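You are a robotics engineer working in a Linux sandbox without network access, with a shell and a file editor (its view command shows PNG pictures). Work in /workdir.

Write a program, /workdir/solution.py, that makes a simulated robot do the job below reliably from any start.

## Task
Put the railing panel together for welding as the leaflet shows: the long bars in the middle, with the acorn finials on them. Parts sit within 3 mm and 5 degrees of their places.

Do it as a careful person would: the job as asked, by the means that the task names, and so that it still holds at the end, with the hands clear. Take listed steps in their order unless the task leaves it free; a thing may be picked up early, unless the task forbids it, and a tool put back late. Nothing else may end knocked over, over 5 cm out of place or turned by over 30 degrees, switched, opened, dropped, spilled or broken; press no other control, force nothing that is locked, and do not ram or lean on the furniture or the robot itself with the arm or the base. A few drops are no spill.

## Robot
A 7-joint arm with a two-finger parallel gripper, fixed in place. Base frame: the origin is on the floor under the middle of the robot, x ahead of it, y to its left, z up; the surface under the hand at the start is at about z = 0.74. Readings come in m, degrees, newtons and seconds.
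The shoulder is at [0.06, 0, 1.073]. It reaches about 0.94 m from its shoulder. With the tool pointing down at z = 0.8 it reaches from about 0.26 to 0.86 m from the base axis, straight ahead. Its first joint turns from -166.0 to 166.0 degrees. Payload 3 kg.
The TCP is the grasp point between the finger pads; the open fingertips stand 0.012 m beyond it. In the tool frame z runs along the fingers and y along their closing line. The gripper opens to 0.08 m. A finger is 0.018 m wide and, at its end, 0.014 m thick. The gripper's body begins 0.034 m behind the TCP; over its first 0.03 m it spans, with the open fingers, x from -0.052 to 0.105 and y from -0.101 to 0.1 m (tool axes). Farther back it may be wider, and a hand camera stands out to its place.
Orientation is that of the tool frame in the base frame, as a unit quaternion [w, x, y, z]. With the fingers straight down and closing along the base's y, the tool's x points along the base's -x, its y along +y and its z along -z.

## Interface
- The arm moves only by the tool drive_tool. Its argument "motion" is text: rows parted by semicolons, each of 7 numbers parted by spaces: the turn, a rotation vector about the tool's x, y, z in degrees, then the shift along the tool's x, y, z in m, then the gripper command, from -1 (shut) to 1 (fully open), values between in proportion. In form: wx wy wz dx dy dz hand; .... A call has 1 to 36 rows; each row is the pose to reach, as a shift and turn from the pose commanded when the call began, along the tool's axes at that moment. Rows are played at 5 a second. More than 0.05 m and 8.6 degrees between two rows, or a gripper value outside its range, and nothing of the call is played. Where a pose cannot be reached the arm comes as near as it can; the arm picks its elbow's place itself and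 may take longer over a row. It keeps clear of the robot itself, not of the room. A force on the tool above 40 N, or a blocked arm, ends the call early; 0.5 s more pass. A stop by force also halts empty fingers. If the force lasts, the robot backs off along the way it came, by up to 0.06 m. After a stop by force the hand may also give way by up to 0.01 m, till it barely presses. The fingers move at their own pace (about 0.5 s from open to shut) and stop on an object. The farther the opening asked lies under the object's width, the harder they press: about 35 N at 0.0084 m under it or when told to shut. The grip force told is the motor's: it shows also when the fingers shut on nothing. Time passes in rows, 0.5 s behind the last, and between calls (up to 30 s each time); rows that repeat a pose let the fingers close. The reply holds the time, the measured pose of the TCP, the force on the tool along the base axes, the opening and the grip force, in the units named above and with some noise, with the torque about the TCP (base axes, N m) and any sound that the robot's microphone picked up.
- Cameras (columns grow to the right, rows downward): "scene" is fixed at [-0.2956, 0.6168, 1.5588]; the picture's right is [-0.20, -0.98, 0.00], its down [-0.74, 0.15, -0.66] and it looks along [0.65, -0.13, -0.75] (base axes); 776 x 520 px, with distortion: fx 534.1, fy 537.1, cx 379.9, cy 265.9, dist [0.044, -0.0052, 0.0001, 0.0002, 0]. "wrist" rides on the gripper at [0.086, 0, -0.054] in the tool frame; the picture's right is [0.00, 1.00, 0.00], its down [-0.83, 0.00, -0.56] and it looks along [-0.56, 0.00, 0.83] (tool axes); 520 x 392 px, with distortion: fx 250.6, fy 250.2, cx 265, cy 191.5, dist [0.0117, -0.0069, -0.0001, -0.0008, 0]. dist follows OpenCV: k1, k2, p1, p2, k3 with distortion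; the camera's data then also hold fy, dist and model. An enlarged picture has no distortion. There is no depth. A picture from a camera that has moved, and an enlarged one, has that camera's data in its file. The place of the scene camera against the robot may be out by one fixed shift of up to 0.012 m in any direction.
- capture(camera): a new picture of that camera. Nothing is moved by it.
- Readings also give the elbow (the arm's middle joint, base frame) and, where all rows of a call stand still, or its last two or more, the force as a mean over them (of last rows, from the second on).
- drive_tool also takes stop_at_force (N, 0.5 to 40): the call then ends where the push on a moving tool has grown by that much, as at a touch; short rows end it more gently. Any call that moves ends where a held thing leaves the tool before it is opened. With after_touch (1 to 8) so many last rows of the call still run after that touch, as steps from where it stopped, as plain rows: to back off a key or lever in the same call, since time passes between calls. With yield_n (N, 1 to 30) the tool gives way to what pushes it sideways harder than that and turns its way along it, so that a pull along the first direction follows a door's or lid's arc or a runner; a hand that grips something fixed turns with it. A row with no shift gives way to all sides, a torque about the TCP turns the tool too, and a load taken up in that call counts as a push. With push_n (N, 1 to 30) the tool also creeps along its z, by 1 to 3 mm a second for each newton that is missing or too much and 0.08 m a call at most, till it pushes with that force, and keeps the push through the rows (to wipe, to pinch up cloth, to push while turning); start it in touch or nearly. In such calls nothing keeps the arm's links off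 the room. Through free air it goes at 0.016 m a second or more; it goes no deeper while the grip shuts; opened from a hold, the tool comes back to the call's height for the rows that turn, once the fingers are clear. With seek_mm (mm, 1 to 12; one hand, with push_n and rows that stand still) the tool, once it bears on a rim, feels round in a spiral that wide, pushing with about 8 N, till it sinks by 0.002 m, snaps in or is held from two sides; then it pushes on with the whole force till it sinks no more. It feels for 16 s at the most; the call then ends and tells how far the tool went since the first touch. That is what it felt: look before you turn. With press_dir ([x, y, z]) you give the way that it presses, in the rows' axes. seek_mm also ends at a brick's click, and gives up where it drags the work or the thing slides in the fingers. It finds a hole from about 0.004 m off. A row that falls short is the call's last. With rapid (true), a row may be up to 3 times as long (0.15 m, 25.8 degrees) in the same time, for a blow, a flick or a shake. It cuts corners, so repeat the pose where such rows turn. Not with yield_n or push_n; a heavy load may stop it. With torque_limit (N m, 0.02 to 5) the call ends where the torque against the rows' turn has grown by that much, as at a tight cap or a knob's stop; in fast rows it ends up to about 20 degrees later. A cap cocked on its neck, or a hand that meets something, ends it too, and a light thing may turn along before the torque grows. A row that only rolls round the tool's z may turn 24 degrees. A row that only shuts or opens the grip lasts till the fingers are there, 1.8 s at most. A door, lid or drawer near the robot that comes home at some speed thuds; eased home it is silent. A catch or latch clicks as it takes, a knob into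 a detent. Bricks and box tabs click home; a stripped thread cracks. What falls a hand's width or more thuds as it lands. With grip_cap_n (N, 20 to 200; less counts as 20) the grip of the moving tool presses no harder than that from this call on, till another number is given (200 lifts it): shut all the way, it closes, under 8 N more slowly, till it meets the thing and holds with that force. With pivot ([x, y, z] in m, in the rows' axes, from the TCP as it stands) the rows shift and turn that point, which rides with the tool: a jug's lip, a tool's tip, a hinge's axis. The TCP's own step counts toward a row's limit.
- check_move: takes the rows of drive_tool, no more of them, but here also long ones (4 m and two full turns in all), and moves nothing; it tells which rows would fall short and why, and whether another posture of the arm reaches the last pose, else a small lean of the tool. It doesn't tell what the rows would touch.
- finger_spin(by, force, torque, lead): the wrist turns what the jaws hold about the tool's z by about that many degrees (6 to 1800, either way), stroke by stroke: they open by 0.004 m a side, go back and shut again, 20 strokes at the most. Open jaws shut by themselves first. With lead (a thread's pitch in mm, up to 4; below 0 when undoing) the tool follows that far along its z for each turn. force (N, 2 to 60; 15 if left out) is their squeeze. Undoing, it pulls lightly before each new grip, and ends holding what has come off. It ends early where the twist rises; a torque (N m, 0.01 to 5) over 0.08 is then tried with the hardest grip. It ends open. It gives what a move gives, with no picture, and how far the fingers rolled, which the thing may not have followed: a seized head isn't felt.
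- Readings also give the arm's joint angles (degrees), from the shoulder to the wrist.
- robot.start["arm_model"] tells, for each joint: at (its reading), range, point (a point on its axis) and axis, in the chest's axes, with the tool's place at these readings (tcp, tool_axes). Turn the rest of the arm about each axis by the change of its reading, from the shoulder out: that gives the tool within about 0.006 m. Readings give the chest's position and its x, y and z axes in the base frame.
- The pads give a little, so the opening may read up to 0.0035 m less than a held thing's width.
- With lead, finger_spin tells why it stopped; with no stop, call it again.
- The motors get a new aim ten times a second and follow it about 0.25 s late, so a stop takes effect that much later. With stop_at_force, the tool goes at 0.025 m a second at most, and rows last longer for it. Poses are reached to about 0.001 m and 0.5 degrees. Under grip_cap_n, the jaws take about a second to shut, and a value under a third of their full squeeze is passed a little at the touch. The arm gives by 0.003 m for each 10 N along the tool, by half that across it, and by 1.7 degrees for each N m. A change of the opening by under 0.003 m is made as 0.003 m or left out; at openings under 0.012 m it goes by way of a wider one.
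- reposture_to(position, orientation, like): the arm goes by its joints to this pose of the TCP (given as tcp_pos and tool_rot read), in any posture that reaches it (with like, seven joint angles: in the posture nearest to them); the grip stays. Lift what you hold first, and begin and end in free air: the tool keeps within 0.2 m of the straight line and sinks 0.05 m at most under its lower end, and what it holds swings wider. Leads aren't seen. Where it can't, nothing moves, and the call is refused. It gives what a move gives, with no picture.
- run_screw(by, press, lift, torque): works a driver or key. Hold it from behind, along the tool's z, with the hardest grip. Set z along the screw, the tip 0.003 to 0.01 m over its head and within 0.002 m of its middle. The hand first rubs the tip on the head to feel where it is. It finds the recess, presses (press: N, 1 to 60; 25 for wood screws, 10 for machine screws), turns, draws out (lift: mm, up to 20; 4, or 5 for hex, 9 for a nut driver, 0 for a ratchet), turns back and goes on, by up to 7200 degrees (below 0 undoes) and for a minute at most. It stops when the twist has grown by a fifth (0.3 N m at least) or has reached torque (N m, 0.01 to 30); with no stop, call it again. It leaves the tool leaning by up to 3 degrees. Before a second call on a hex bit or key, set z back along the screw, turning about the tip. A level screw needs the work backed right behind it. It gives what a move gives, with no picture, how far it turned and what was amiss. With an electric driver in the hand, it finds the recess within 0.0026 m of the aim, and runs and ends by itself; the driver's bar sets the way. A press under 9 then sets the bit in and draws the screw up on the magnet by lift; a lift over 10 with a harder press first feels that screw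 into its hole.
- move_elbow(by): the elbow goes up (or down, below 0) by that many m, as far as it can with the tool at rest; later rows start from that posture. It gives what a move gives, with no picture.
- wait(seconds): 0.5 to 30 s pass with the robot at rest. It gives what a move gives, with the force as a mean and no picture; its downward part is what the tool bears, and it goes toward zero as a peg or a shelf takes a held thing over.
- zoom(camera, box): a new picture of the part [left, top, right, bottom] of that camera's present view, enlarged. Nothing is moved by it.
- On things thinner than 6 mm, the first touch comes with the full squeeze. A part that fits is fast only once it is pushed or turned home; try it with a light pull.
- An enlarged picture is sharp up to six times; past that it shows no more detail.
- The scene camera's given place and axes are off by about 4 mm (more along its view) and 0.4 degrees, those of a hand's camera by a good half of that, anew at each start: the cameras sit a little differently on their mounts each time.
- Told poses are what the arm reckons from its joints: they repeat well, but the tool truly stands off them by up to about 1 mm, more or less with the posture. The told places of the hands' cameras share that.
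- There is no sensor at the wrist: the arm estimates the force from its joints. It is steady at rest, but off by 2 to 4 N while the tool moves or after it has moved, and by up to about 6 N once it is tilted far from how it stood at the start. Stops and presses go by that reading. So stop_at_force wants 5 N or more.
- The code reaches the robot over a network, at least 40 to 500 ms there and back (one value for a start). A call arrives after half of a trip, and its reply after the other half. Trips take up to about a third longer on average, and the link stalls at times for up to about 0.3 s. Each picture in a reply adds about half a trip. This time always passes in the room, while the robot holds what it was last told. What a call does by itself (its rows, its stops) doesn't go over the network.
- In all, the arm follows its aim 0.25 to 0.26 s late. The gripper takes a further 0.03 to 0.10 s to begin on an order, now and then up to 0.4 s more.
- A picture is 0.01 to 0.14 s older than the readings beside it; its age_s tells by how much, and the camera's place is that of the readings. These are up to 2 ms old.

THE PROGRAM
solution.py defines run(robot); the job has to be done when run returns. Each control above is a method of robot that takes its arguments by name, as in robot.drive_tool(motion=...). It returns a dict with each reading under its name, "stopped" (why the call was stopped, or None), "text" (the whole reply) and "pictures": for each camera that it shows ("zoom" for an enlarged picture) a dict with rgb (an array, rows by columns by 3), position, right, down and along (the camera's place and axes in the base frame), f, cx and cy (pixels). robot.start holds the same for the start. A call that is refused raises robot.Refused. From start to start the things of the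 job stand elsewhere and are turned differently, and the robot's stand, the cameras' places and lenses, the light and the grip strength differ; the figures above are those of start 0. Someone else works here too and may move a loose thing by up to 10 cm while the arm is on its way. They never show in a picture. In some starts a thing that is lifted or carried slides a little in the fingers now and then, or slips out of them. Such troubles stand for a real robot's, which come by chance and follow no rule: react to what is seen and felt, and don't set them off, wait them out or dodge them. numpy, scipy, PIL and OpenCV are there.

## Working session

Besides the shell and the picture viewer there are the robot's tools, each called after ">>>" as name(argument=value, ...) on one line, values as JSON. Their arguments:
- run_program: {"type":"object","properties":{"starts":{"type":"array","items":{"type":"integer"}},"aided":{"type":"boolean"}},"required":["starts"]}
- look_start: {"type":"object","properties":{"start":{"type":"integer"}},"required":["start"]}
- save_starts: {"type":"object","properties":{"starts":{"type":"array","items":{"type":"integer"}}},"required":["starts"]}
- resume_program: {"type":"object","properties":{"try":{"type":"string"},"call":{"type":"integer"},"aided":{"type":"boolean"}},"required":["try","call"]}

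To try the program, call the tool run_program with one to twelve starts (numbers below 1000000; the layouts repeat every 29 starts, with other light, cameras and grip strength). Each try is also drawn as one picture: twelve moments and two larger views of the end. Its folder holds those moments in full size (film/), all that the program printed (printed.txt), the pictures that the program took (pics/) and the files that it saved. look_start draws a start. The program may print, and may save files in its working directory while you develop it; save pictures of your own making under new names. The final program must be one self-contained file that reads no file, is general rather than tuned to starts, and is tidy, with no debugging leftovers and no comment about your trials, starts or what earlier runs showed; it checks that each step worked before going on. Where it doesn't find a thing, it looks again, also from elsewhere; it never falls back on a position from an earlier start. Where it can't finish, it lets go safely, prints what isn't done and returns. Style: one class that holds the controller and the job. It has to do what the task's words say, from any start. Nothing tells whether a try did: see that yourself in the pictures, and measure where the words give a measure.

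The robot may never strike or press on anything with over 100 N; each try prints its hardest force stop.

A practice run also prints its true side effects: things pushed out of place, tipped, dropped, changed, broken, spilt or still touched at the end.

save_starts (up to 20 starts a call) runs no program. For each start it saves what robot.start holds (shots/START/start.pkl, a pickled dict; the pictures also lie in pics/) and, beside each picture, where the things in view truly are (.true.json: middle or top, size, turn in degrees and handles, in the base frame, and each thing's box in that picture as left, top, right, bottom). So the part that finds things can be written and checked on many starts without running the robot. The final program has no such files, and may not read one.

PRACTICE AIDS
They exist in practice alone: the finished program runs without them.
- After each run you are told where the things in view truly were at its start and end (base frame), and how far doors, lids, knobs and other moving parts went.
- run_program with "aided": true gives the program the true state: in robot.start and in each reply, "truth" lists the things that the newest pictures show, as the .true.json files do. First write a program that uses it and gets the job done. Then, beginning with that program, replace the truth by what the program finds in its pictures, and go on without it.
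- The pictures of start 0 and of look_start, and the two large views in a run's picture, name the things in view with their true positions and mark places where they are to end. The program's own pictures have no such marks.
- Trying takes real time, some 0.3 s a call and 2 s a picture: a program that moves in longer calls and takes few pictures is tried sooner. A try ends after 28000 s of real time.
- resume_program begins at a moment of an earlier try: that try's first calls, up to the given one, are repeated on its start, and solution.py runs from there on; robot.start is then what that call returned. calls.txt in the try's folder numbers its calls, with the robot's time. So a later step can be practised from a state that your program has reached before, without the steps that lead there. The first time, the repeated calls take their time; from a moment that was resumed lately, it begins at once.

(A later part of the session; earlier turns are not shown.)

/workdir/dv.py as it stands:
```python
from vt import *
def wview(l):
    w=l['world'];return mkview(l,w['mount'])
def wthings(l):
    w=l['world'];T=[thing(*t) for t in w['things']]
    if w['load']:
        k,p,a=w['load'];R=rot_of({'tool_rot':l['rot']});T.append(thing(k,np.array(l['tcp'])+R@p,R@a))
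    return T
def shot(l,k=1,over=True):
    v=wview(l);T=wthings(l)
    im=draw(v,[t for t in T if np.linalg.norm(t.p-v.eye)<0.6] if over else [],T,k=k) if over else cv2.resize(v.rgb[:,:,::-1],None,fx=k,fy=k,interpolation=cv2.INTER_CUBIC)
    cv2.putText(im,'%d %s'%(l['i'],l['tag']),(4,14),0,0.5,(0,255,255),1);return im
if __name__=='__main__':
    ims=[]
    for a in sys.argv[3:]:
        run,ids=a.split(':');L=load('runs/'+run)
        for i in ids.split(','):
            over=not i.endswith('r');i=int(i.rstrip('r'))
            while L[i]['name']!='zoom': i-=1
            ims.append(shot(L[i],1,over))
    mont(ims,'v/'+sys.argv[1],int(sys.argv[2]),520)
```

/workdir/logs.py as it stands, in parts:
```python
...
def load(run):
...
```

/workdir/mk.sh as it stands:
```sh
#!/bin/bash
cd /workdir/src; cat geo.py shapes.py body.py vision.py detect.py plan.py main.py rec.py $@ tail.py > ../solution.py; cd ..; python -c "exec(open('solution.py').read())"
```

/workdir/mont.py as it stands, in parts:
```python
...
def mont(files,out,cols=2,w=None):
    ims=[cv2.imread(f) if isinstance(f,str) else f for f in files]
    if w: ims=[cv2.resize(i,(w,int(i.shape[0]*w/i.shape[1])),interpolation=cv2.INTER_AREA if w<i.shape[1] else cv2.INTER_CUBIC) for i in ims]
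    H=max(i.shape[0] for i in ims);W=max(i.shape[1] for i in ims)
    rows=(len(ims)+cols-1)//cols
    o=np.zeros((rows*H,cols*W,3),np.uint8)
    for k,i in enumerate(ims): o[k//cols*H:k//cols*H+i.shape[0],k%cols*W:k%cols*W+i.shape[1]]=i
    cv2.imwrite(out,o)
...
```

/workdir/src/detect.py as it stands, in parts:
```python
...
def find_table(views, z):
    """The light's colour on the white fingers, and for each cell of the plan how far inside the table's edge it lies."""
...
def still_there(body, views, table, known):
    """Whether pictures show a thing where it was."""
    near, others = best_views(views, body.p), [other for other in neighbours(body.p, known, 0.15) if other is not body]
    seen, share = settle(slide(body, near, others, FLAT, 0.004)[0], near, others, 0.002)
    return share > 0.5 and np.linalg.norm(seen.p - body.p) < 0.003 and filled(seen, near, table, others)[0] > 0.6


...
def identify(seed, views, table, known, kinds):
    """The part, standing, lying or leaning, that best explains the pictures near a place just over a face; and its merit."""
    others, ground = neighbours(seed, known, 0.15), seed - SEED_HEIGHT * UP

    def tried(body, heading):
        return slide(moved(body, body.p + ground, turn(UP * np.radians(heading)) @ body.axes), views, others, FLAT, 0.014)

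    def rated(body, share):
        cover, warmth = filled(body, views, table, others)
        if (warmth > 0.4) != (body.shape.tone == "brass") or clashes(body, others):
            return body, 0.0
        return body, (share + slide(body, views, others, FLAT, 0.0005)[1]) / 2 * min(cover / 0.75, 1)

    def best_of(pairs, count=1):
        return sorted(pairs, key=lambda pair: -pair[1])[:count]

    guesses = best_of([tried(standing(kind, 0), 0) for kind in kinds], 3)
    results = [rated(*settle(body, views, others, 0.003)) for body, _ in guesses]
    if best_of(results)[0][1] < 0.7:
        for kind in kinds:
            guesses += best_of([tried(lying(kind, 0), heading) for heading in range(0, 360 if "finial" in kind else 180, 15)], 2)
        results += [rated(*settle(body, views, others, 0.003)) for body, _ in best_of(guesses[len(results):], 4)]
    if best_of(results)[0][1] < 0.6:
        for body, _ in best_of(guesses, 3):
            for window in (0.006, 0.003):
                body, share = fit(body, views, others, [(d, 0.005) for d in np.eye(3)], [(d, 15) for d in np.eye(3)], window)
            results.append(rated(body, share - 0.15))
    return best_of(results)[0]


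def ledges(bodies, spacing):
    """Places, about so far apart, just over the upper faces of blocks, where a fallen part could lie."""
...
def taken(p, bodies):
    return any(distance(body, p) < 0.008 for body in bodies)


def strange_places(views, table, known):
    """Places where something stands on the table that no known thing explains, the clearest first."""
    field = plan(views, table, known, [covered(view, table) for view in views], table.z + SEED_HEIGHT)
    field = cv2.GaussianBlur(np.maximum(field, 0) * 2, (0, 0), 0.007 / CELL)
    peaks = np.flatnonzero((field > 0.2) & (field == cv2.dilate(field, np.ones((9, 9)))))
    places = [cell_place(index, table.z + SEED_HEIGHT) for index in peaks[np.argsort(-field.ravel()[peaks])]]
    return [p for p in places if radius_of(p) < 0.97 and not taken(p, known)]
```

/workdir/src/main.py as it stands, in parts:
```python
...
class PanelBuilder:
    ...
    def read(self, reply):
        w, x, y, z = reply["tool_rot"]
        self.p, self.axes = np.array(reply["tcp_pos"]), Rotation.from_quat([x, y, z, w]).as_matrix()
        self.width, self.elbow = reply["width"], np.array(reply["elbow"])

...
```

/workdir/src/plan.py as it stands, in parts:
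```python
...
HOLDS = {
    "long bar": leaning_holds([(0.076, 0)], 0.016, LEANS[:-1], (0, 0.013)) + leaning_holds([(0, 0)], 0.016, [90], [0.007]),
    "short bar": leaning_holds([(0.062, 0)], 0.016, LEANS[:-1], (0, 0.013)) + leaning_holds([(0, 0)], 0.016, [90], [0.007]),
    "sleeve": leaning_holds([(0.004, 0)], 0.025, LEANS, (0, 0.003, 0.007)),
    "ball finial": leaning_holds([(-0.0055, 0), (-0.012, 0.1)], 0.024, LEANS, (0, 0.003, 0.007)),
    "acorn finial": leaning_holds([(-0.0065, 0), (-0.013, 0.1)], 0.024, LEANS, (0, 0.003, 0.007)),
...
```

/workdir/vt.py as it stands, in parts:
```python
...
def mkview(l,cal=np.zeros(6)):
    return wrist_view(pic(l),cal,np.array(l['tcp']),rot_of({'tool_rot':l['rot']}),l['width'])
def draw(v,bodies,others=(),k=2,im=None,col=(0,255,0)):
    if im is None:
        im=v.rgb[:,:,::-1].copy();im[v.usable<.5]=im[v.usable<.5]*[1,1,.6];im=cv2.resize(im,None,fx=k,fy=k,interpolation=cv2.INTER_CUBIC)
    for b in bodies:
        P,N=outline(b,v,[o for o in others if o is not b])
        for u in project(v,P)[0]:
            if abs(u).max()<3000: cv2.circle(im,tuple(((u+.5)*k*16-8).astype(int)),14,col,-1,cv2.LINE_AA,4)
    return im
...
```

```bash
        self.load = moved(part, (part.p - self.p) @ self.axes, self.axes.T @ part.axes)
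        return share

    def locate(self, place, views):
        """Where pictures show a place, going by the base and by the tips of the bars that guide the part."""
        found, shifts = self.refit_base(views, 0.005), []
        for k in place.guides:
            bar = thing(BARS[k], self.base.p + self.base.axes @ [HOLES[k], 0, (BAR_FOOT + BAR_TOPS[k]) / 2])
            covers = [body for body in self.panel() if np.linalg.norm(body.p - bar.p) > 0.001] + self.held()
            tip = slide(tip_of(bar), views, covers, FLAT, 0.004)[0]
            tip, share = fit(tip, views, covers, [(d, 0.003) for d in FLAT] + [(UP, 0.0003)])
            if share > 0.55:
                shifts.append((tip.p - bar.p) * [1, 1, 0])
        if not found and not shifts:
            raise Setback("the base is not where it was")
        seat = self.seat(place)
        return moved(seat, seat.p + np.mean(shifts, axis=0)) if shifts and not (found and place.kind == "ring") else seat

    def misfit(self, place):
        """By how many tolerances pictures from both sides show a part off its place; infinite if they don't show it there."""
        seat = self.seat(place)
        views = self.examine(seat.p, seat.shape.reach + 0.02, self.base)
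        covers = [self.base, *(self.seat(other) for other in self.placed if other is not place)]
        part = slide(seat, views, covers, FLAT, 0.008 if place.kind == "ring" else 0.003)[0]
        turns = [(UP, 5)] if place.kind in ("ring", "rail") else [(d, 1) for d in FLAT]
        part, share = fit(part, views, covers, [(d, 0.002) for d in FLAT] + [(UP, 0.001)], turns)
        self.seen = part
        if share < 0.45:
            return np.inf
        return max(np.linalg.norm(part.p - seat.p) / 0.003, turn_between(part.axes, seat.axes) / 5)

    def seated(self, place):
        return self.misfit(place) < 3

    # Handling

    def pick(self, move):
        """Takes a part, looking at it and at the room around it on the way down."""
        part, (p, axes), others = move.part, move.pick, self.obstacles(without=move.part)
        near = neighbours(part.p, others, 0.15)
        self.opening = gape(move.grip.width)
        just_over = tops([part])[:, 2].max() + 0.007 - lowest(p, axes, finger_boxes(self.opening, self.opening))
        self.travel(p + 0.075 * UP, axes)
        for next_height in (just_over, 0):
            view = self.look()
            seen, share = settle(slide(part, [view], near, FLAT, 0.012)[0], [view], near, 0.003)
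            if share < 0.45 or filled(seen, [view], self.table, near)[0] < 0.6:
                raise Setback(f"the {part.kind} is not where it was")
            if any(np.linalg.norm((q - p)[:2]) < 0.07 for q in strange_places([view], self.table, others + [seen])):
                raise Setback(f"something new lies next to the {part.kind}")
            change = seen.axes @ part.axes.T
            p, axes, part = np.append((seen.p + change @ (p - part.p))[:2], p[2]), change @ axes, seen
            if next_height:
                self.go((p + 0.07 * UP, axes), (p + next_height * UP, axes), step=0.02)
        if not self.feel(p, axes, 9):
            raise Setback(f"the hand met something on its way to the {part.kind}")
        self.set_opening(0.0)
        if abs(self.width + 0.0005 - move.grip.width) > 0.0045:
            raise Setback(f"the fingers did not close on the {part.kind}")
        self.loose = [other for other in self.loose if other is not move.part]
        self.load = moved(part, -move.grip.p @ move.grip.axes, move.grip.axes.T)
        self.rise(0.035)

    def way_down(self, goal):
        """How to let the held part go at a goal, as it sits in the fingers now; None if the hand has no room."""
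        grip = hold(-self.load.p @ self.load.axes, self.load.axes.T, self.width + 0.0005, 0)
        return plan_release(goal, grip, tops(neighbours(goal.body.p, self.obstacles(), 0.45)), self.floor, 40, self.axes)[1]

    def way_in(self, place, seat):
        release = self.way_down(Record(body=seat, fall=place.fall, care=place.care))
        if not release:
            raise Setback(f"the hand has no room to set the {place.kind} in")
        return release

    def beside_panel(self, p, gap):
        """A point to the side of the panel: on the hand's side, unless the table ends there."""
        across = self.base.axes[:, 1] * np.copysign(gap, (self.p - self.base.p) @ self.base.axes[:, 1])
        return max((p + across, p - across), key=lambda q: min(table_inset(self.table, q), 0.03))

    def line_up(self, place):
        """Brings the held part just over the way into its place; returns how to let it go there."""
        lift, seat = UP * (place.entry + 0.02), self.seat(place)
        release = self.way_in(place, seat)
        if place.kind == "rail":
            self.fly(within_reach(self.beside_panel(release.p + lift + 0.08 * UP, 0.14), release.axes), release.axes)
            seat = self.locate(place, [self.look()])
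        elif np.linalg.norm((release.p - self.p)[:2]) > 0.1:
            self.fly(within_reach(self.beside_panel(release.p + lift, 0.09), release.axes), release.axes)
        for _ in range(4):
            self.travel(release.p + lift, release.axes)
            views = [self.look()]
            if place.kind != "rail":
                views.append(self.look(seat.p + lift - UP * (np.abs(seat.axes[2]) @ seat.shape.half), 0.04))
            self.measure_load(views)
            if place.kind != "rail":
                seat = self.locate(place, views)
            release = self.way_in(place, seat)
            if np.linalg.norm(release.p + lift - self.p) < 0.008 and turn_between(self.axes, release.axes) < 4:
                return release
        raise Setback(f"the {place.kind} does not hold still in the fingers")

    def insert(self, place):
        """Lowers the held part into its place as far as the hand has room, and lets it go."""
        for aim in self.AIMS:
            release = self.line_up(place)
            p, axes = release.p + self.base.axes @ [*aim, 0] / 1000, release.axes
            self.go((p + UP * (place.entry + 0.006), axes))
            mouth = self.load.p - self.load.axes @ release.part_axes[2] * (np.abs(release.part_axes[2]) @ self.load.shape.half)
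            miss = (self.p + self.axes @ mouth - self.aim[0] - axes @ mouth) * [1, 1, 0]
            self.feel(p - miss + UP * (release.rise or -0.002), axes, 9)
            if place.kind == "rail":
                self.measure_load([self.look()])
            if self.p[2] < p[2] + release.rise + 0.005 and (place.kind != "rail" or abs(self.held()[0].axes[2, 0]) < 0.03):
                self.let_go()
                return
            self.rise(0.01)
        raise Setback(f"the {place.kind} does not go in")

    def let_go(self):
        self.load = None
        self.set_opening(gape(self.width))
        self.rise(0.03)

    def set_down(self, goal):
        """Puts the held part down on a free spot of the table; false if the hand can't hold it that way."""
        release = self.way_down(goal)
        if release:
            self.travel(release.p + 0.05 * UP, release.axes)
            view = self.look()
            self.measure_load([view])
            places = strange_places([view], self.table, self.obstacles() + self.held())
            if any(distance(goal.body, q) < 0.04 for q in places):
                raise Setback(f"the spot for the {self.load.kind} is taken")
            release = self.way_down(goal)
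        if not release:
            return False
        self.travel(release.p + 0.015 * UP, release.axes)
        self.feel(release.p + UP * (release.rise or -0.002), release.axes, 7)
        self.let_go()
        self.loose.append(goal.body)
        return True

    def resting_places(self, part):
        """Goals on free spots of the table, away from the panel, where a part can be taken again with ease."""
        points = tops(self.obstacles(without=part))[:, :2]
        spots = [polar(bearing(self.base.p) + a, r, 0) for a in range(-80, 81, 4) for r in np.arange(0.44, 0.7, 0.03)]
        rests = [standing(part.kind, self.floor)]
        if part.kind != "rail":
            rests.insert(part.kind != "ring" and "bar" not in part.kind, lying(part.kind, self.floor))
        for rest in rests:
            for heading in (90, 270, 135, 45, 225, 315, 0, 180)[:1 if rest.shape.solids[0].round and rest.axes[2, 2] > 0.5 else 8]:
                rated = []
                for spot in spots:
                    body = moved(rest, rest.p + spot, turn(UP * np.radians(bearing(spot) + heading)) @ rest.axes)
                    line = body.p + np.outer(np.linspace(-1, 1, 7), body.axes[:, body.shape.half.argmax()] * body.shape.half.max())
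                    room = min(np.linalg.norm(points - line[:, None, :2], axis=2).min(), table_inset(self.table, line).min())
                    apart = distance(self.base, body.p)
                    if room > 0.045:
                        rated.append((min(room, 0.09) + 0.5 * min(apart, 0.2) - 0.1 * np.linalg.norm(body.p - part.p), body))
                if rated:
                    yield Record(body=max(rated, key=lambda pair: pair[0])[1], fall=0.003, care=1000)

    def put_aside(self):
        """Empties the hand on a free spot of the table."""
        if self.load and not any(self.set_down(goal) for goal in self.resting_places(self.held()[0])):
            raise Setback(f"there is no spot to put the {self.load.kind} down")

    def restage(self, part, good_for=lambda body: True):
        """Moves a part to a spot that serves the purpose better; false if there is no way to."""
        for goal in self.resting_places(part):
            move = plan_move(part, goal, self.obstacles(without=part), self.floor)[1]
            if move and good_for(goal.body):
                self.pick(move)
                if not self.set_down(goal):
                    self.put_aside()
                return True
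        return False

    def plan_for(self, part, place, others):
        return plan_move(part, Record(body=self.seat(place), fall=place.fall, care=place.care), others, self.floor)

    def make_room(self):
        """Before the bars go up, moves the parts that they would keep the hand from."""
        for part in [part for part in self.loose if "bar" not in part.kind and distance(self.base, part.p) < 0.16]:
            step = max(k for k, place in enumerate(SLOTS) if place.kind == part.kind)
            later = [*self.fixtures, self.base, *map(self.seat, SLOTS[:step])]
            if self.plan_for(part, SLOTS[step], later)[0] > 14:
                self.restage(part, lambda body: self.plan_for(body, SLOTS[step], later)[0] <= 14)

    def prepare(self, place):
        """The move that brings a part to a place; a part that lies badly, or another one in its way, is put aside first."""
        for _ in range(4):
            parts = sorted((part for part in self.loose if part.kind == place.kind), key=lambda part: radius_of(part.p))
            if not parts:
                raise Setback(f"no {place.kind} is to be seen")
            cost, move = np.inf, None
            for part in parts:
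                cost, move = min((cost, move), self.plan_for(part, place, self.obstacles(without=part)), key=lambda pair: pair[0])
                if cost < 6:
                    break
            if move:
                return move
            if not any(self.restage(part, lambda body: self.plan_for(body, place, self.obstacles(without=part))[1]) for part in parts):
                in_the_way = [other for part in parts for other in neighbours(part.p, self.loose, 0.04) if other.kind != place.kind]
                if not any(self.restage(other) for other in in_the_way):
                    break
        raise Setback(f"the hand cannot get at the {place.kind}")

    def install(self, place):
        """Brings a part to its place and checks that it sits there."""
        if not self.load:
            if not self.placed:
                self.make_room()
            self.pick(self.prepare(place))
        self.insert(place)
        self.placed.append(place)
        if not self.seated(place):
            self.placed.pop()
            raise Setback(f"the {place.kind} is not seen at its place")

    def recover(self):
        """Gets the hand clear after a setback, and looks everything over."""
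        if not self.load:
            self.set_opening(max(self.opening, gape(self.width), 0.04))
        self.rise(0.03)
        self.survey()

    def build(self):
        setbacks, next_step = 0, self.survey
        while len(self.placed) < len(SLOTS) and setbacks < 6:
            try:
                next_step()
                if self.load and (setbacks > 1 or self.load.kind != SLOTS[len(self.placed)].kind):
                    self.put_aside()
                while len(self.placed) < len(SLOTS):
                    self.install(SLOTS[len(self.placed)])
                    setbacks = 0
            except Setback as setback:
                print(f"Setback: {setback}.")
                setbacks, next_step = setbacks + 1, self.recover
        self.put_aside()
        self.fly(polar(bearing(self.p), 0.5, self.floor + 0.33), pointing(bearing(self.p) + 225))
        if len(self.placed) < len(SLOTS):
            print("Not done:", ", ".join(place.kind for place in SLOTS[len(self.placed):]))
E
python - <<'E'
def sub(f,a,b):
    s=open(f).read();assert a in s,(f,a);open(f,'w').write(s.replace(a,b))
sub('/workdir/src/main.py','''            mouth = self.load.p - self.load.axes @ release.part_axes[2] * (np.abs(release.part_axes[2]) @ self.load.shape.half)
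            miss = (self.p + self.axes @ mouth - self.aim[0] - axes @ mouth) * [1, 1, 0]
''','''            mouth = self.load.p - axes[2] * (np.abs(place.axes[2]) @ self.load.shape.half)
            miss = (self.p - self.aim[0] + (self.axes - self.aim[1]) @ mouth) * [1, 1, 0]
''')
E
cat > src/tail.py <<'E'
def run(robot):
    robot=Recorder(robot)
    import io,contextlib
    buf=io.StringIO();G=globals();t0=time.time()
    np.set_printoptions(precision=1,suppress=True,linewidth=200)
    def desc(b): return '%s %s z%s h%.0f'%(b.kind,np.round(b.p*1e3,1),np.round(b.axes[:,2],2).tolist(),heading_of(b.axes[:,0]))
    def note(*a): print('[%d %.0fs]'%(len(robot.log)-1,robot.last['time_s']),*a)
    G['note']=note
    def hook(owner,name,before=None,after=None):
        if owner and not hasattr(owner,name): return
        f=getattr(owner,name) if owner else G[name]
        def g(*a,**k):
            old=robot.tag
            if owner and name in TAGS: robot.tag=name
            c=before(*a,**k) if before else None
            try: r=f(*a,**k)
            finally: robot.tag=old
            if after: after(r,c,*a,**k)
            return r
        if owner: setattr(owner,name,g)
        else: G[name]=g
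    TAGS=('sweep','calibrate','study','find_bars','pick','line_up','insert','set_down','misfit','recover','drag','straighten')
    P=PanelBuilder;S=Record(share=None,shares=[],merits=[])
    def keep(r,c,*a,**k): S.share=round(r[1],2);S.shares.append(S.share)
    hook(None,'fit',after=keep)
    hook(None,'identify',after=lambda r,c,*a:S.merits.append(round(r[1],2)))
    for n in ('sweep','find_bars','recover','insert'): hook(P,n)
    hook(P,'calibrate',after=lambda r,c,s:note('mount',s.mount*1e3,desc(s.base)))
    def surveyed(r,c,s):
        note('survey', 'cpu %.0f'%time.process_time(),'missing',{k:s.missing(k) for k in HOLDS if s.missing(k)},[b.kind for b in s.fixtures],desc(s.base))
        print('     ','; '.join('%s%s %.0f %.0f'%(b.kind[:5],'' if (abs(b.axes[2,2])>.9)!=(b.kind=='ring') else '(toppled)',*b.p[:2]*1e3) for b in s.loose))
    hook(P,'survey',after=surveyed)
    hook(P,'study',before=lambda s,p,**k:(S.merits.clear(),list(s.loose+s.fixtures))[1],after=lambda r,c,s,p,**k:note('study',p*1e3,k or '',[desc(b) for b in s.loose+s.fixtures if not any(b is o for o in c)],S.merits))
    hook(P,'install',before=lambda s,p:note('=====',p.kind,round(p.centre[0],3)))
    hook(P,'pick',before=lambda s,m:(S.shares.clear(),note('pick',desc(m.part),'att',attitude(m.pick[1]),'grip',m.grip.p*1e3,'rel',attitude(m.release.axes),m.release.margin,round(m.release.rise,3))),after=lambda r,c,s,m:note('  gripped',s.width,S.shares))
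    hook(P,'measure_load',before=lambda s,v:s.load,after=lambda r,c,s,v:note('  load',(s.load.p-c.p)*1e3,np.degrees(turn_vector(s.load.axes@c.axes.T)),round(r,2)))
    hook(P,'locate',before=lambda s,*a:(S.shares.clear(),s.base)[1],after=lambda r,c,s,p,v:note('  base',(s.base.p-c.p)*1e3,'%.2f'%wrap(heading_of(s.base.axes[:,0])-heading_of(c.axes[:,0])),'tips',(r.p-s.seat(p).p)*1e3,S.shares))
    hook(P,'line_up',after=lambda r,c,s,p:note('  release',attitude(r.axes),r.margin,round(r.rise,4)))
    hook(P,'feel',after=lambda r,c,s,p,*a:note('  feel',r,(s.p-p)*1e3,robot.last['ft_force']))
    def fitted(r,c,s,p,*a):
        seat=s.seat(p);note('  misfit',p.kind,round(r,2),S.share,(s.seen.p-seat.p)@s.base.axes*1e3,np.degrees(turn_vector(s.seen.axes@seat.axes.T))@s.base.axes)
    hook(P,'misfit',after=fitted)
    hook(P,'set_down',before=lambda s,g:note('set down',desc(g.body)))
    def played(r,c,s,*a,**k):
        if not r and 'stop_at_force' not in k: note('  STOP',robot.last['stopped'],robot.last['joint angles'],robot.last['ft_force'])
    hook(P,'play',after=played)
    for n in ('drag','straighten'): hook(P,n,before=lambda s,*a,n=n:note(n))
    def looked(r,c,s,*a,**k): robot.log[-1]['world']=dict(mount=s.mount,things=[(b.kind,b.p,b.axes) for b in s.obstacles()],load=s.load and (s.load.kind,s.load.p,s.load.axes),floor=s.floor,white=s.table and s.table.white)
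    hook(P,'look',after=looked)
    with contextlib.redirect_stdout(buf):
        try: (G.get('job') or (lambda r:PanelBuilder(r).build()))(robot)
        except Exception: traceback.print_exc(file=buf)
        note('end real %.0f cpu %.0f'%(time.time()-t0,time.process_time()))
    open('out.txt','w').write(buf.getvalue()); robot.save()
    print('\n'.join(l for l in buf.getvalue().split('\n') if l.startswith(('Setback','Not done','misfit')) or 'Error' in l)[-600:])
E
./mk.sh; python -m pyflakes solution.py 2>/dev/null | head; nproc; free -g
```

```text
2
               total        used        free      shared  buff/cache   available
Mem:               3           0           3           0           0           3
Swap:              0           0           0
```

```bash
cd /workdir && cat > t13.py <<'E'
from dv import *
K=("sleeve", "ring", "ball finial", "acorn finial")
for st,ids in ((0,(29,37,396)),(3,(197,64,345))):
    L=load(f'runs/008_start{st}')
    w=L[ids[0]]['world']
    SV=[mkview(l,w['mount']) for l in L[:24] if l['name']=='zoom' and l['tag']=='sweep']
    table=find_table(SV,w['floor'])
    for i in ids:
        V=[wview(l) for l in L[i-3:i+1] if l['name']=='zoom'];T=wthings(L[i])
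        t=time.time()
        for s in strange_places(V,table,T):
            b,m=identify(s,V,table,T,K);print(st,i,s*1e3,b.kind,b.p*1e3,b.axes[:,2],round(m,2),'%.1fs'%(time.time()-t))
        if i==345:
            for s in ledges(T,0.02):
                if np.linalg.norm((s-[.403,.406,0])[:2])<.05 and not taken(s,T):
                    b,m=identify(s,V,table,T,['sleeve']);print('  ledge',s*1e3,b.p*1e3,b.axes[:,2],round(m,2),'%.1fs'%(time.time()-t))
            mont([draw(v,T,T,k=1) for v in V],'v/a.png',2)
    T=wthings([l for l in L if l['tag']=='pick' and l['name']=='zoom'][1])
    print([(t.kind[:5],bool(still_there(t,SV,table,T))) for t in T if t.kind in HOLDS])
E
python t13.py
```

```text
0 29 [519.  681.  755.6] acorn finial [516.73 680.61 765.41] [0. 0. 1.] 0.71 0.6s
0 37 [648.  231.  755.6] ring [646.69 234.52 764.93] [0.99 0.14 0.  ] 0.81 3.9s
0 396 [648.  231.  755.6] ring [646.5  234.64 765.25] [0.99 0.14 0.  ] 0.83 3.0s
[('short', True), ('long ', True), ('short', False), ('long ', True), ('rail', True), ('rail', True), ('ring', True), ('sleev', True), ('ball ', True), ('ring', True), ('sleev', True), ('sleev', True), ('ball ', True), ('sleev', True), ('acorn', True), ('acorn', False), ('ring', True)]
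3 197 [306.   480.   755.22] sleeve [306.54 479.81 752.61] [0.91 0.41 0.  ] 0.6 3.0s
3 64 [372.   744.   755.22] ball finial [370.93 740.78 763.67] [0. 0. 1.] 0.65 3.6s
  ledge [419.28 428.44 791.15] [419.62 417.94 788.88] [0. 0. 1.] 0.13 3.2s
  ledge [405.25 414.18 791.15] [402.51 406.52 788.39] [-0.83  0.56  0.  ] 0.67 4.9s
  ledge [447.56 428.67 761.15] [449.72 442.52 758.71] [0.71 0.7  0.  ] 0.01 7.9s
  ledge [405.49 385.9  761.15] [392.92 372.88 749.06] [-0.01 -0.04  1.  ] 0.0 10.9s
  ledge [391.46 371.64 761.15] [386.65 379.84 758.66] [0.7  0.71 0.  ] 0.05 14.2s
  ledge [433.3  442.7  761.15] [446.28 452.41 746.09] [0.71 0.69 0.15] 0.17 17.3s
  ledge [391.23 399.92 761.15] [399.89 405.38 758.63] [0. 0. 1.] 0.0 20.1s
  ledge [377.2  385.67 761.15] [386.64 379.85 758.69] [0.7  0.71 0.  ] 0.05 23.2s
[('short', True), ('long ', True), ('short', True), ('long ', True), ('rail', True), ('rail', True), ('ring', True), ('acorn', True), ('ring', True), ('ring', True), ('sleev', True), ('sleev', True), ('ball ', True), ('sleev', True), ('sleev', True), ('acorn', True), ('ball ', True)]
```

View /workdir/v/a.png

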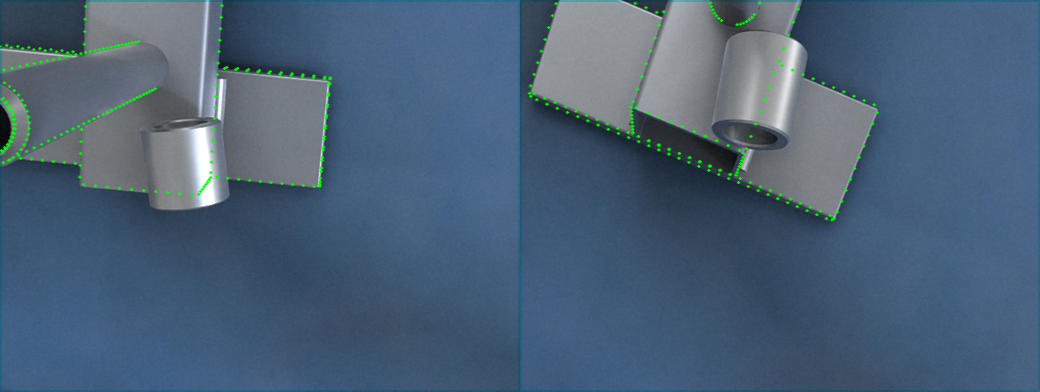

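```bash
cd /workdir && python - <<'E'
def sub(f,a,b):
    s=open(f).read();assert a in s,(f,a);open(f,'w').write(s.replace(a,b))
sub('/workdir/src/detect.py','''    if best_of(results)[0][1] < 0.6:
''','''    if best_of(results)[0][1] < 0.6 and best_of(guesses)[0][1] > 0.3:
''')
E
./mk.sh
```

```text
(no output)
```

>>> run_program(starts=[0,1,2,3,4,5])

```text
start 0: the program ran to its end; ended at 880 s after 440 calls; force stops 0; side effects: none; picture: runs/009_start0/film.png
truly, at the start (base frame, m): railing base middle [0.476, 0.409, 0.758], turned 144.0 degrees; short round bar middle [0.198, 0.629, 0.82], turned -45.0 degrees; spacer sleeve middle [0.432, 0.716, 0.752], turned -168.0 degrees; ball finial middle [0.484, 0.634, 0.763], turned 21.0 degrees; long round bar middle [0.304, 0.735, 0.834], turned -45.0 degrees; spacer sleeve middle [0.277, 0.551, 0.752], turned 169.0 degrees; acorn finial middle [0.276, 0.792, 0.764], turned 149.0 degrees; long round bar middle [0.233, 0.665, 0.834], turned -45.0 degrees; spacer sleeve middle [0.073, 0.576, 0.752], turned 3.0 degrees; acorn finial middle [0.517, 0.681, 0.764], turned -102.0 degrees; short round bar middle [0.269, 0.7, 0.82], turned -45.0 degrees; spacer sleeve middle [0.216, 0.534, 0.752], turned -44.0 degrees; ball finial middle [0.342, 0.63, 0.763], turned -150.0 degrees; drilled rail middle [0.748, 0.39, 0.747], turned 143.0 degrees; drilled rail middle [0.7, 0.191, 0.747], turned 45.0 degrees; tube ring middle [0.647, 0.234, 0.764], turned -82.0 degrees
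truly, at the end (base frame, m): railing base middle [0.476, 0.409, 0.758], turned 144.0 degrees; short round bar middle [0.556, 0.351, 0.824], turned -37.0 degrees; spacer sleeve middle [0.396, 0.467, 0.788], turned 141.0 degrees; ball finial middle [0.484, 0.634, 0.763], turned 21.0 degrees; long round bar middle [0.449, 0.429, 0.839], turned -49.0 degrees; spacer sleeve middle [0.449, 0.429, 0.788], turned 177.0 degrees; acorn finial middle [0.276, 0.792, 0.764], turned 149.0 degrees; long round bar middle [0.503, 0.39, 0.838], turned -50.0 degrees; spacer sleeve middle [0.504, 0.39, 0.788], turned -5.0 degrees; acorn finial middle [0.517, 0.681, 0.764], turned -102.0 degrees; short round bar middle [0.396, 0.467, 0.825], turned -36.0 degrees; spacer sleeve middle [0.556, 0.351, 0.788], turned -34.0 degrees; ball finial middle [0.342, 0.63, 0.763], turned -150.0 degrees; drilled rail middle [0.65, 0.006, 0.747], turned 136.0 degrees; drilled rail middle [0.476, 0.409, 0.808], turned 144.0 degrees; tube ring middle [0.477, 0.408, 0.84], turned -36.0 degrees
Setback: the rail sits askew in the fingers.
Setback: the base is not to be seen.
Setback: the base is not to be seen.
Setback: the base is not to be seen.
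Setback: the rail slipped out of the fingers.
Setback: the hand has no room to set the rail in.
Not done: rail, ball finial, ball finial, acorn finial, acorn finial

start 1: the program ran to its end; ended at 1412 s after 583 calls; force stops 0; side effects: none; picture: runs/009_start1/film.png
truly, at the start (base frame, m): railing base middle [0.456, 0.342, 0.758], turned -180.0 degrees; short round bar middle [0.198, 0.559, 0.82], turned -45.0 degrees; spacer sleeve middle [0.285, 0.503, 0.752], turned -130.0 degrees; ball finial middle [0.433, 0.678, 0.763], turned -44.0 degrees; long round bar middle [0.304, 0.665, 0.834], turned -45.0 degrees; spacer sleeve middle [0.426, 0.59, 0.752], turned 13.0 degrees; acorn finial middle [0.627, 0.459, 0.764], turned -5.0 degrees; long round bar middle [0.233, 0.594, 0.834], turned -45.0 degrees; spacer sleeve middle [0.264, 0.429, 0.752], turned 12.0 degrees; acorn finial middle [0.484, 0.616, 0.764], turned 27.0 degrees; short round bar middle [0.269, 0.629, 0.82], turned -45.0 degrees; spacer sleeve middle [0.183, 0.441, 0.752], turned -163.0 degrees; ball finial middle [0.317, 0.814, 0.763], turned 160.0 degrees; drilled rail middle [0.642, 0.184, 0.747], turned -124.0 degrees; drilled rail middle [0.835, 0.221, 0.747], turned -152.0 degrees; tube ring middle [0.579, 0.026, 0.764], turned -52.0 degrees
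truly, at the end (base frame, m): railing base middle [0.456, 0.342, 0.758], turned -180.0 degrees; short round bar middle [0.357, 0.341, 0.824], turned -100.0 degrees; spacer sleeve middle [0.489, 0.342, 0.788], turned -130.0 degrees; ball finial middle [0.433, 0.678, 0.763], turned -44.0 degrees; long round bar middle [0.49, 0.342, 0.839], turned -45.0 degrees; spacer sleeve middle [0.556, 0.342, 0.788], turned -2.0 degrees; acorn finial middle [0.627, 0.459, 0.764], turned -5.0 degrees; long round bar middle [0.423, 0.341, 0.838], turned -45.0 degrees; spacer sleeve middle [0.423, 0.341, 0.788], turned -4.0 degrees; acorn finial middle [0.484, 0.616, 0.764], turned 27.0 degrees; short round bar middle [0.556, 0.342, 0.825], turned -92.0 degrees; spacer sleeve middle [0.357, 0.342, 0.788], turned -118.0 degrees; ball finial middle [0.317, 0.814, 0.763], turned 160.0 degrees; drilled rail middle [0.457, 0.342, 0.808], turned -180.0 degrees; drilled rail middle [0.391, 0.596, 0.767], turned -29.0 degrees; tube ring middle [0.522, 0.342, 0.84], turned 0.0 degrees
Setback: the short bar slipped out of the fingers.
Setback: the rail slipped out of the fingers.
Setback: the rail slipped out of the fingers.
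Setback: the rail sits askew in the fingers.
Setback: the base is not to be seen.
Setback: the rail is not where it was.
Setback: the rail is not where it was.
Not done: rail, ball finial, ball finial, acorn finial, acorn finial

start 2: the program ran to its end; ended at 641 s after 362 calls; force stops 0; side effects: none; picture: runs/009_start2/film.png
truly, at the start (base frame, m): railing base middle [0.589, 0.244, 0.758], turned 63.0 degrees; short round bar middle [0.198, 0.488, 0.82], turned -45.0 degrees; spacer sleeve middle [0.381, 0.255, 0.752], turned 3.0 degrees; ball finial middle [0.502, 0.533, 0.763], turned -77.0 degrees; long round bar middle [0.304, 0.594, 0.834], turned -45.0 degrees; spacer sleeve middle [0.411, 0.637, 0.752], turned -20.0 degrees; acorn finial middle [0.369, 0.566, 0.764], turned -51.0 degrees; long round bar middle [0.233, 0.523, 0.834], turned -45.0 degrees; spacer sleeve middle [0.302, 0.476, 0.752], turned -166.0 degrees; acorn finial middle [0.558, 0.631, 0.764], turned 142.0 degrees; short round bar middle [0.269, 0.559, 0.82], turned -45.0 degrees; spacer sleeve middle [0.457, 0.03, 0.752], turned 69.0 degrees; ball finial middle [0.444, 0.421, 0.763], turned -138.0 degrees; drilled rail middle [0.658, 0.118, 0.747], turned 44.0 degrees; drilled rail middle [0.665, 0.035, 0.747], turned 48.0 degrees; tube ring middle [0.811, -0.14, 0.764], turned 137.0 degrees
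truly, at the end (base frame, m): railing base middle [0.589, 0.244, 0.758], turned 63.0 degrees; short round bar middle [0.544, 0.157, 0.824], turned -117.0 degrees; spacer sleeve middle [0.575, 0.216, 0.788], turned -10.0 degrees; ball finial middle [0.502, 0.533, 0.763], turned -77.0 degrees; long round bar middle [0.604, 0.274, 0.838], turned -39.0 degrees; spacer sleeve middle [0.411, 0.637, 0.752], turned -20.0 degrees; acorn finial middle [0.369, 0.566, 0.764], turned -51.0 degrees; long round bar middle [0.574, 0.215, 0.838], turned -57.0 degrees; acorn finial middle [0.558, 0.631, 0.764], turned 142.0 degrees; spacer sleeve middle [0.544, 0.157, 0.788], turned 13.0 degrees; ball finial middle [0.444, 0.421, 0.763], turned -138.0 degrees; drilled rail middle [0.658, 0.118, 0.747], turned 44.0 degrees; drilled rail middle [0.681, 0.009, 0.747], turned 46.0 degrees; tube ring middle [0.811, -0.14, 0.764], turned 137.0 degrees; tube ring middle [0.814, 0.203, 0.764], turned 31.0 degrees
Setback: the sleeve is not where it was.
Setback: the sleeve is not where it was.
Setback: the sleeve is not where it was.
Setback: the sleeve is not where it was.
Setback: the sleeve is not where it was.
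Setback: the sleeve is not where it was.
Not done: sleeve, rail, ring, ring, ring, rail, ball finial, ball finial, acorn finial, acorn finial

start 3: the program ran to its end; ended at 1043 s after 507 calls; force stops 0; side effects: none; picture: runs/009_start3/film.png
truly, at the start (base frame, m): railing base middle [0.504, 0.33, 0.758], turned -45.0 degrees; short round bar middle [0.233, 0.594, 0.82], turned -45.0 degrees; spacer sleeve middle [0.396, 0.558, 0.752], turned 42.0 degrees; ball finial middle [0.512, 0.577, 0.763], turned 24.0 degrees; long round bar middle [0.339, 0.7, 0.834], turned -45.0 degrees; spacer sleeve middle [0.178, 0.483, 0.752], turned 57.0 degrees; acorn finial middle [0.441, 0.518, 0.764], turned -139.0 degrees; long round bar middle [0.269, 0.629, 0.834], turned -45.0 degrees; spacer sleeve middle [0.567, 0.495, 0.752], turned 31.0 degrees; acorn finial middle [0.322, 0.521, 0.764], turned -26.0 degrees; short round bar middle [0.304, 0.665, 0.82], turned -45.0 degrees; spacer sleeve middle [0.456, 0.229, 0.752], turned 144.0 degrees; ball finial middle [0.371, 0.74, 0.763], turned -179.0 degrees; drilled rail middle [0.694, 0.334, 0.747], turned -29.0 degrees; drilled rail middle [0.72, 0.133, 0.747], turned 46.0 degrees; tube ring middle [0.479, 0.174, 0.764], turned 114.0 degrees
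truly, at the end (base frame, m): railing base middle [0.504, 0.33, 0.758], turned -45.0 degrees; short round bar middle [0.575, 0.26, 0.824], turned -44.0 degrees; spacer sleeve middle [0.528, 0.306, 0.788], turned 43.0 degrees; ball finial middle [0.575, 0.26, 0.909], turned 25.0 degrees; long round bar middle [0.481, 0.353, 0.838], turned -45.0 degrees; spacer sleeve middle [0.575, 0.26, 0.788], turned 56.0 degrees; acorn finial middle [0.441, 0.518, 0.764], turned -139.0 degrees; long round bar middle [0.528, 0.306, 0.839], turned -44.0 degrees; spacer sleeve middle [0.48, 0.353, 0.788], turned 35.0 degrees; acorn finial middle [0.529, 0.306, 0.938], turned -27.0 degrees; short round bar middle [0.434, 0.399, 0.824], turned -45.0 degrees; spacer sleeve middle [0.434, 0.399, 0.788], turned -169.0 degrees; ball finial middle [0.435, 0.399, 0.909], turned 121.0 degrees; drilled rail middle [0.505, 0.329, 0.872], turned -45.0 degrees; drilled rail middle [0.504, 0.33, 0.808], turned 135.0 degrees; tube ring middle [0.552, 0.284, 0.84], turned 136.0 degrees
Setback: the acorn finial is not where it was.
Setback: the acorn finial is not where it was.
Setback: the arm was stopped on its way.
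Setback: the acorn finial is not where it was.
Setback: the acorn finial is not where it was.
Setback: the acorn finial is not where it was.
Not done: acorn finial

start 4: the program ran to its end; ended at 956 s after 479 calls; force stops 0; side effects: none; picture: runs/009_start4/film.png
truly, at the start (base frame, m): railing base middle [0.442, 0.292, 0.758], turned 127.0 degrees; short round bar middle [0.198, 0.559, 0.82], turned -45.0 degrees; spacer sleeve middle [0.52, 0.502, 0.752], turned 177.0 degrees; ball finial middle [0.372, 0.618, 0.763], turned -109.0 degrees; long round bar middle [0.304, 0.665, 0.834], turned -45.0 degrees; spacer sleeve middle [0.109, 0.486, 0.752], turned -106.0 degrees; acorn finial middle [0.582, 0.536, 0.764], turned 34.0 degrees; long round bar middle [0.233, 0.594, 0.834], turned -45.0 degrees; spacer sleeve middle [0.2, 0.393, 0.752], turned -177.0 degrees; acorn finial middle [0.467, 0.554, 0.764], turned -51.0 degrees; short round bar middle [0.269, 0.629, 0.82], turned -45.0 degrees; spacer sleeve middle [0.199, 0.491, 0.752], turned 150.0 degrees; ball finial middle [0.198, 0.705, 0.763], turned -15.0 degrees; drilled rail middle [0.628, 0.375, 0.747], turned -79.0 degrees; drilled rail middle [0.695, 0.2, 0.747], turned 59.0 degrees; tube ring middle [0.597, -0.014, 0.764], turned -70.0 degrees
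truly, at the end (base frame, m): railing base middle [0.442, 0.292, 0.758], turned 127.0 degrees; short round bar middle [0.502, 0.213, 0.824], turned -42.0 degrees; spacer sleeve middle [0.382, 0.371, 0.788], turned 169.0 degrees; ball finial middle [0.502, 0.213, 0.909], turned -117.0 degrees; long round bar middle [0.422, 0.318, 0.839], turned -37.0 degrees; spacer sleeve middle [0.462, 0.265, 0.788], turned -101.0 degrees; acorn finial middle [0.423, 0.318, 0.938], turned -3.0 degrees; long round bar middle [0.462, 0.265, 0.838], turned -37.0 degrees; spacer sleeve middle [0.501, 0.212, 0.788], turned 132.0 degrees; acorn finial middle [0.462, 0.265, 0.938], turned -59.0 degrees; short round bar middle [0.382, 0.371, 0.824], turned -53.0 degrees; spacer sleeve middle [0.421, 0.318, 0.788], turned 159.0 degrees; ball finial middle [0.383, 0.37, 0.909], turned -22.0 degrees; drilled rail middle [0.443, 0.291, 0.872], turned -53.0 degrees; drilled rail middle [0.441, 0.292, 0.808], turned 127.0 degrees; tube ring middle [0.482, 0.239, 0.84], turned -53.0 degrees
Setback: the acorn finial is not where it was.
Setback: the arm was stopped on its way.

start 5: the program ran to its end; ended at 1013 s after 460 calls; force stops 0; side effects: none; picture: runs/009_start5/film.png
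truly, at the start (base frame, m): railing base middle [0.276, 0.426, 0.758], turned 135.0 degrees; short round bar middle [0.056, 0.629, 0.82], turned -45.0 degrees; spacer sleeve middle [0.109, 0.529, 0.752], turned 31.0 degrees; ball finial middle [0.358, 0.672, 0.763], turned -132.0 degrees; long round bar middle [0.162, 0.735, 0.834], turned -45.0 degrees; spacer sleeve middle [0.387, 0.626, 0.752], turned -149.0 degrees; acorn finial middle [0.486, 0.57, 0.764], turned 174.0 degrees; long round bar middle [0.092, 0.665, 0.834], turned -45.0 degrees; spacer sleeve middle [0.366, 0.543, 0.752], turned 89.0 degrees; acorn finial middle [0.29, 0.585, 0.764], turned 91.0 degrees; short round bar middle [0.127, 0.7, 0.82], turned -45.0 degrees; spacer sleeve middle [0.263, 0.738, 0.752], turned 4.0 degrees; ball finial middle [0.48, 0.494, 0.763], turned 169.0 degrees; drilled rail middle [0.538, 0.338, 0.747], turned -142.0 degrees; drilled rail middle [0.561, 0.198, 0.747], turned -155.0 degrees; tube ring middle [0.221, 0.331, 0.764], turned -2.0 degrees
truly, at the end (base frame, m): railing base middle [0.276, 0.425, 0.758], turned 135.0 degrees; short round bar middle [0.346, 0.355, 0.824], turned -45.0 degrees; spacer sleeve middle [0.345, 0.355, 0.788], turned 18.0 degrees; ball finial middle [0.358, 0.672, 0.763], turned -132.0 degrees; long round bar middle [0.252, 0.449, 0.838], turned -46.0 degrees; spacer sleeve middle [0.253, 0.448, 0.788], turned -150.0 degrees; acorn finial middle [0.486, 0.57, 0.764], turned 174.0 degrees; long round bar middle [0.299, 0.402, 0.838], turned -49.0 degrees; spacer sleeve middle [0.299, 0.402, 0.788], turned 100.0 degrees; acorn finial middle [0.301, 0.595, 0.764], turned 90.0 degrees; short round bar middle [0.206, 0.495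, 0.824], turned -45.0 degrees; spacer sleeve middle [0.205, 0.495, 0.788], turned 5.0 degrees; ball finial middle [0.48, 0.494, 0.763], turned 169.0 degrees; drilled rail middle [0.276, 0.425, 0.808], turned -45.0 degrees; drilled rail middle [0.352, 0.508, 0.747], turned -42.0 degrees; tube ring middle [0.23, 0.471, 0.84], turned -45.0 degrees
Setback: the rail slipped out of the fingers.
Setback: the rail slipped out of the fingers.
Setback: the hand cannot get at the rail.
Setback: the hand cannot get at the rail.
Setback: the hand cannot get at the rail.
Setback: the hand cannot get at the rail.
Setback: the hand cannot get at the rail.
Setback: the hand cannot get at the rail.
Not done: rail, ball finial, ball finial, acorn finial, acorn finial
```

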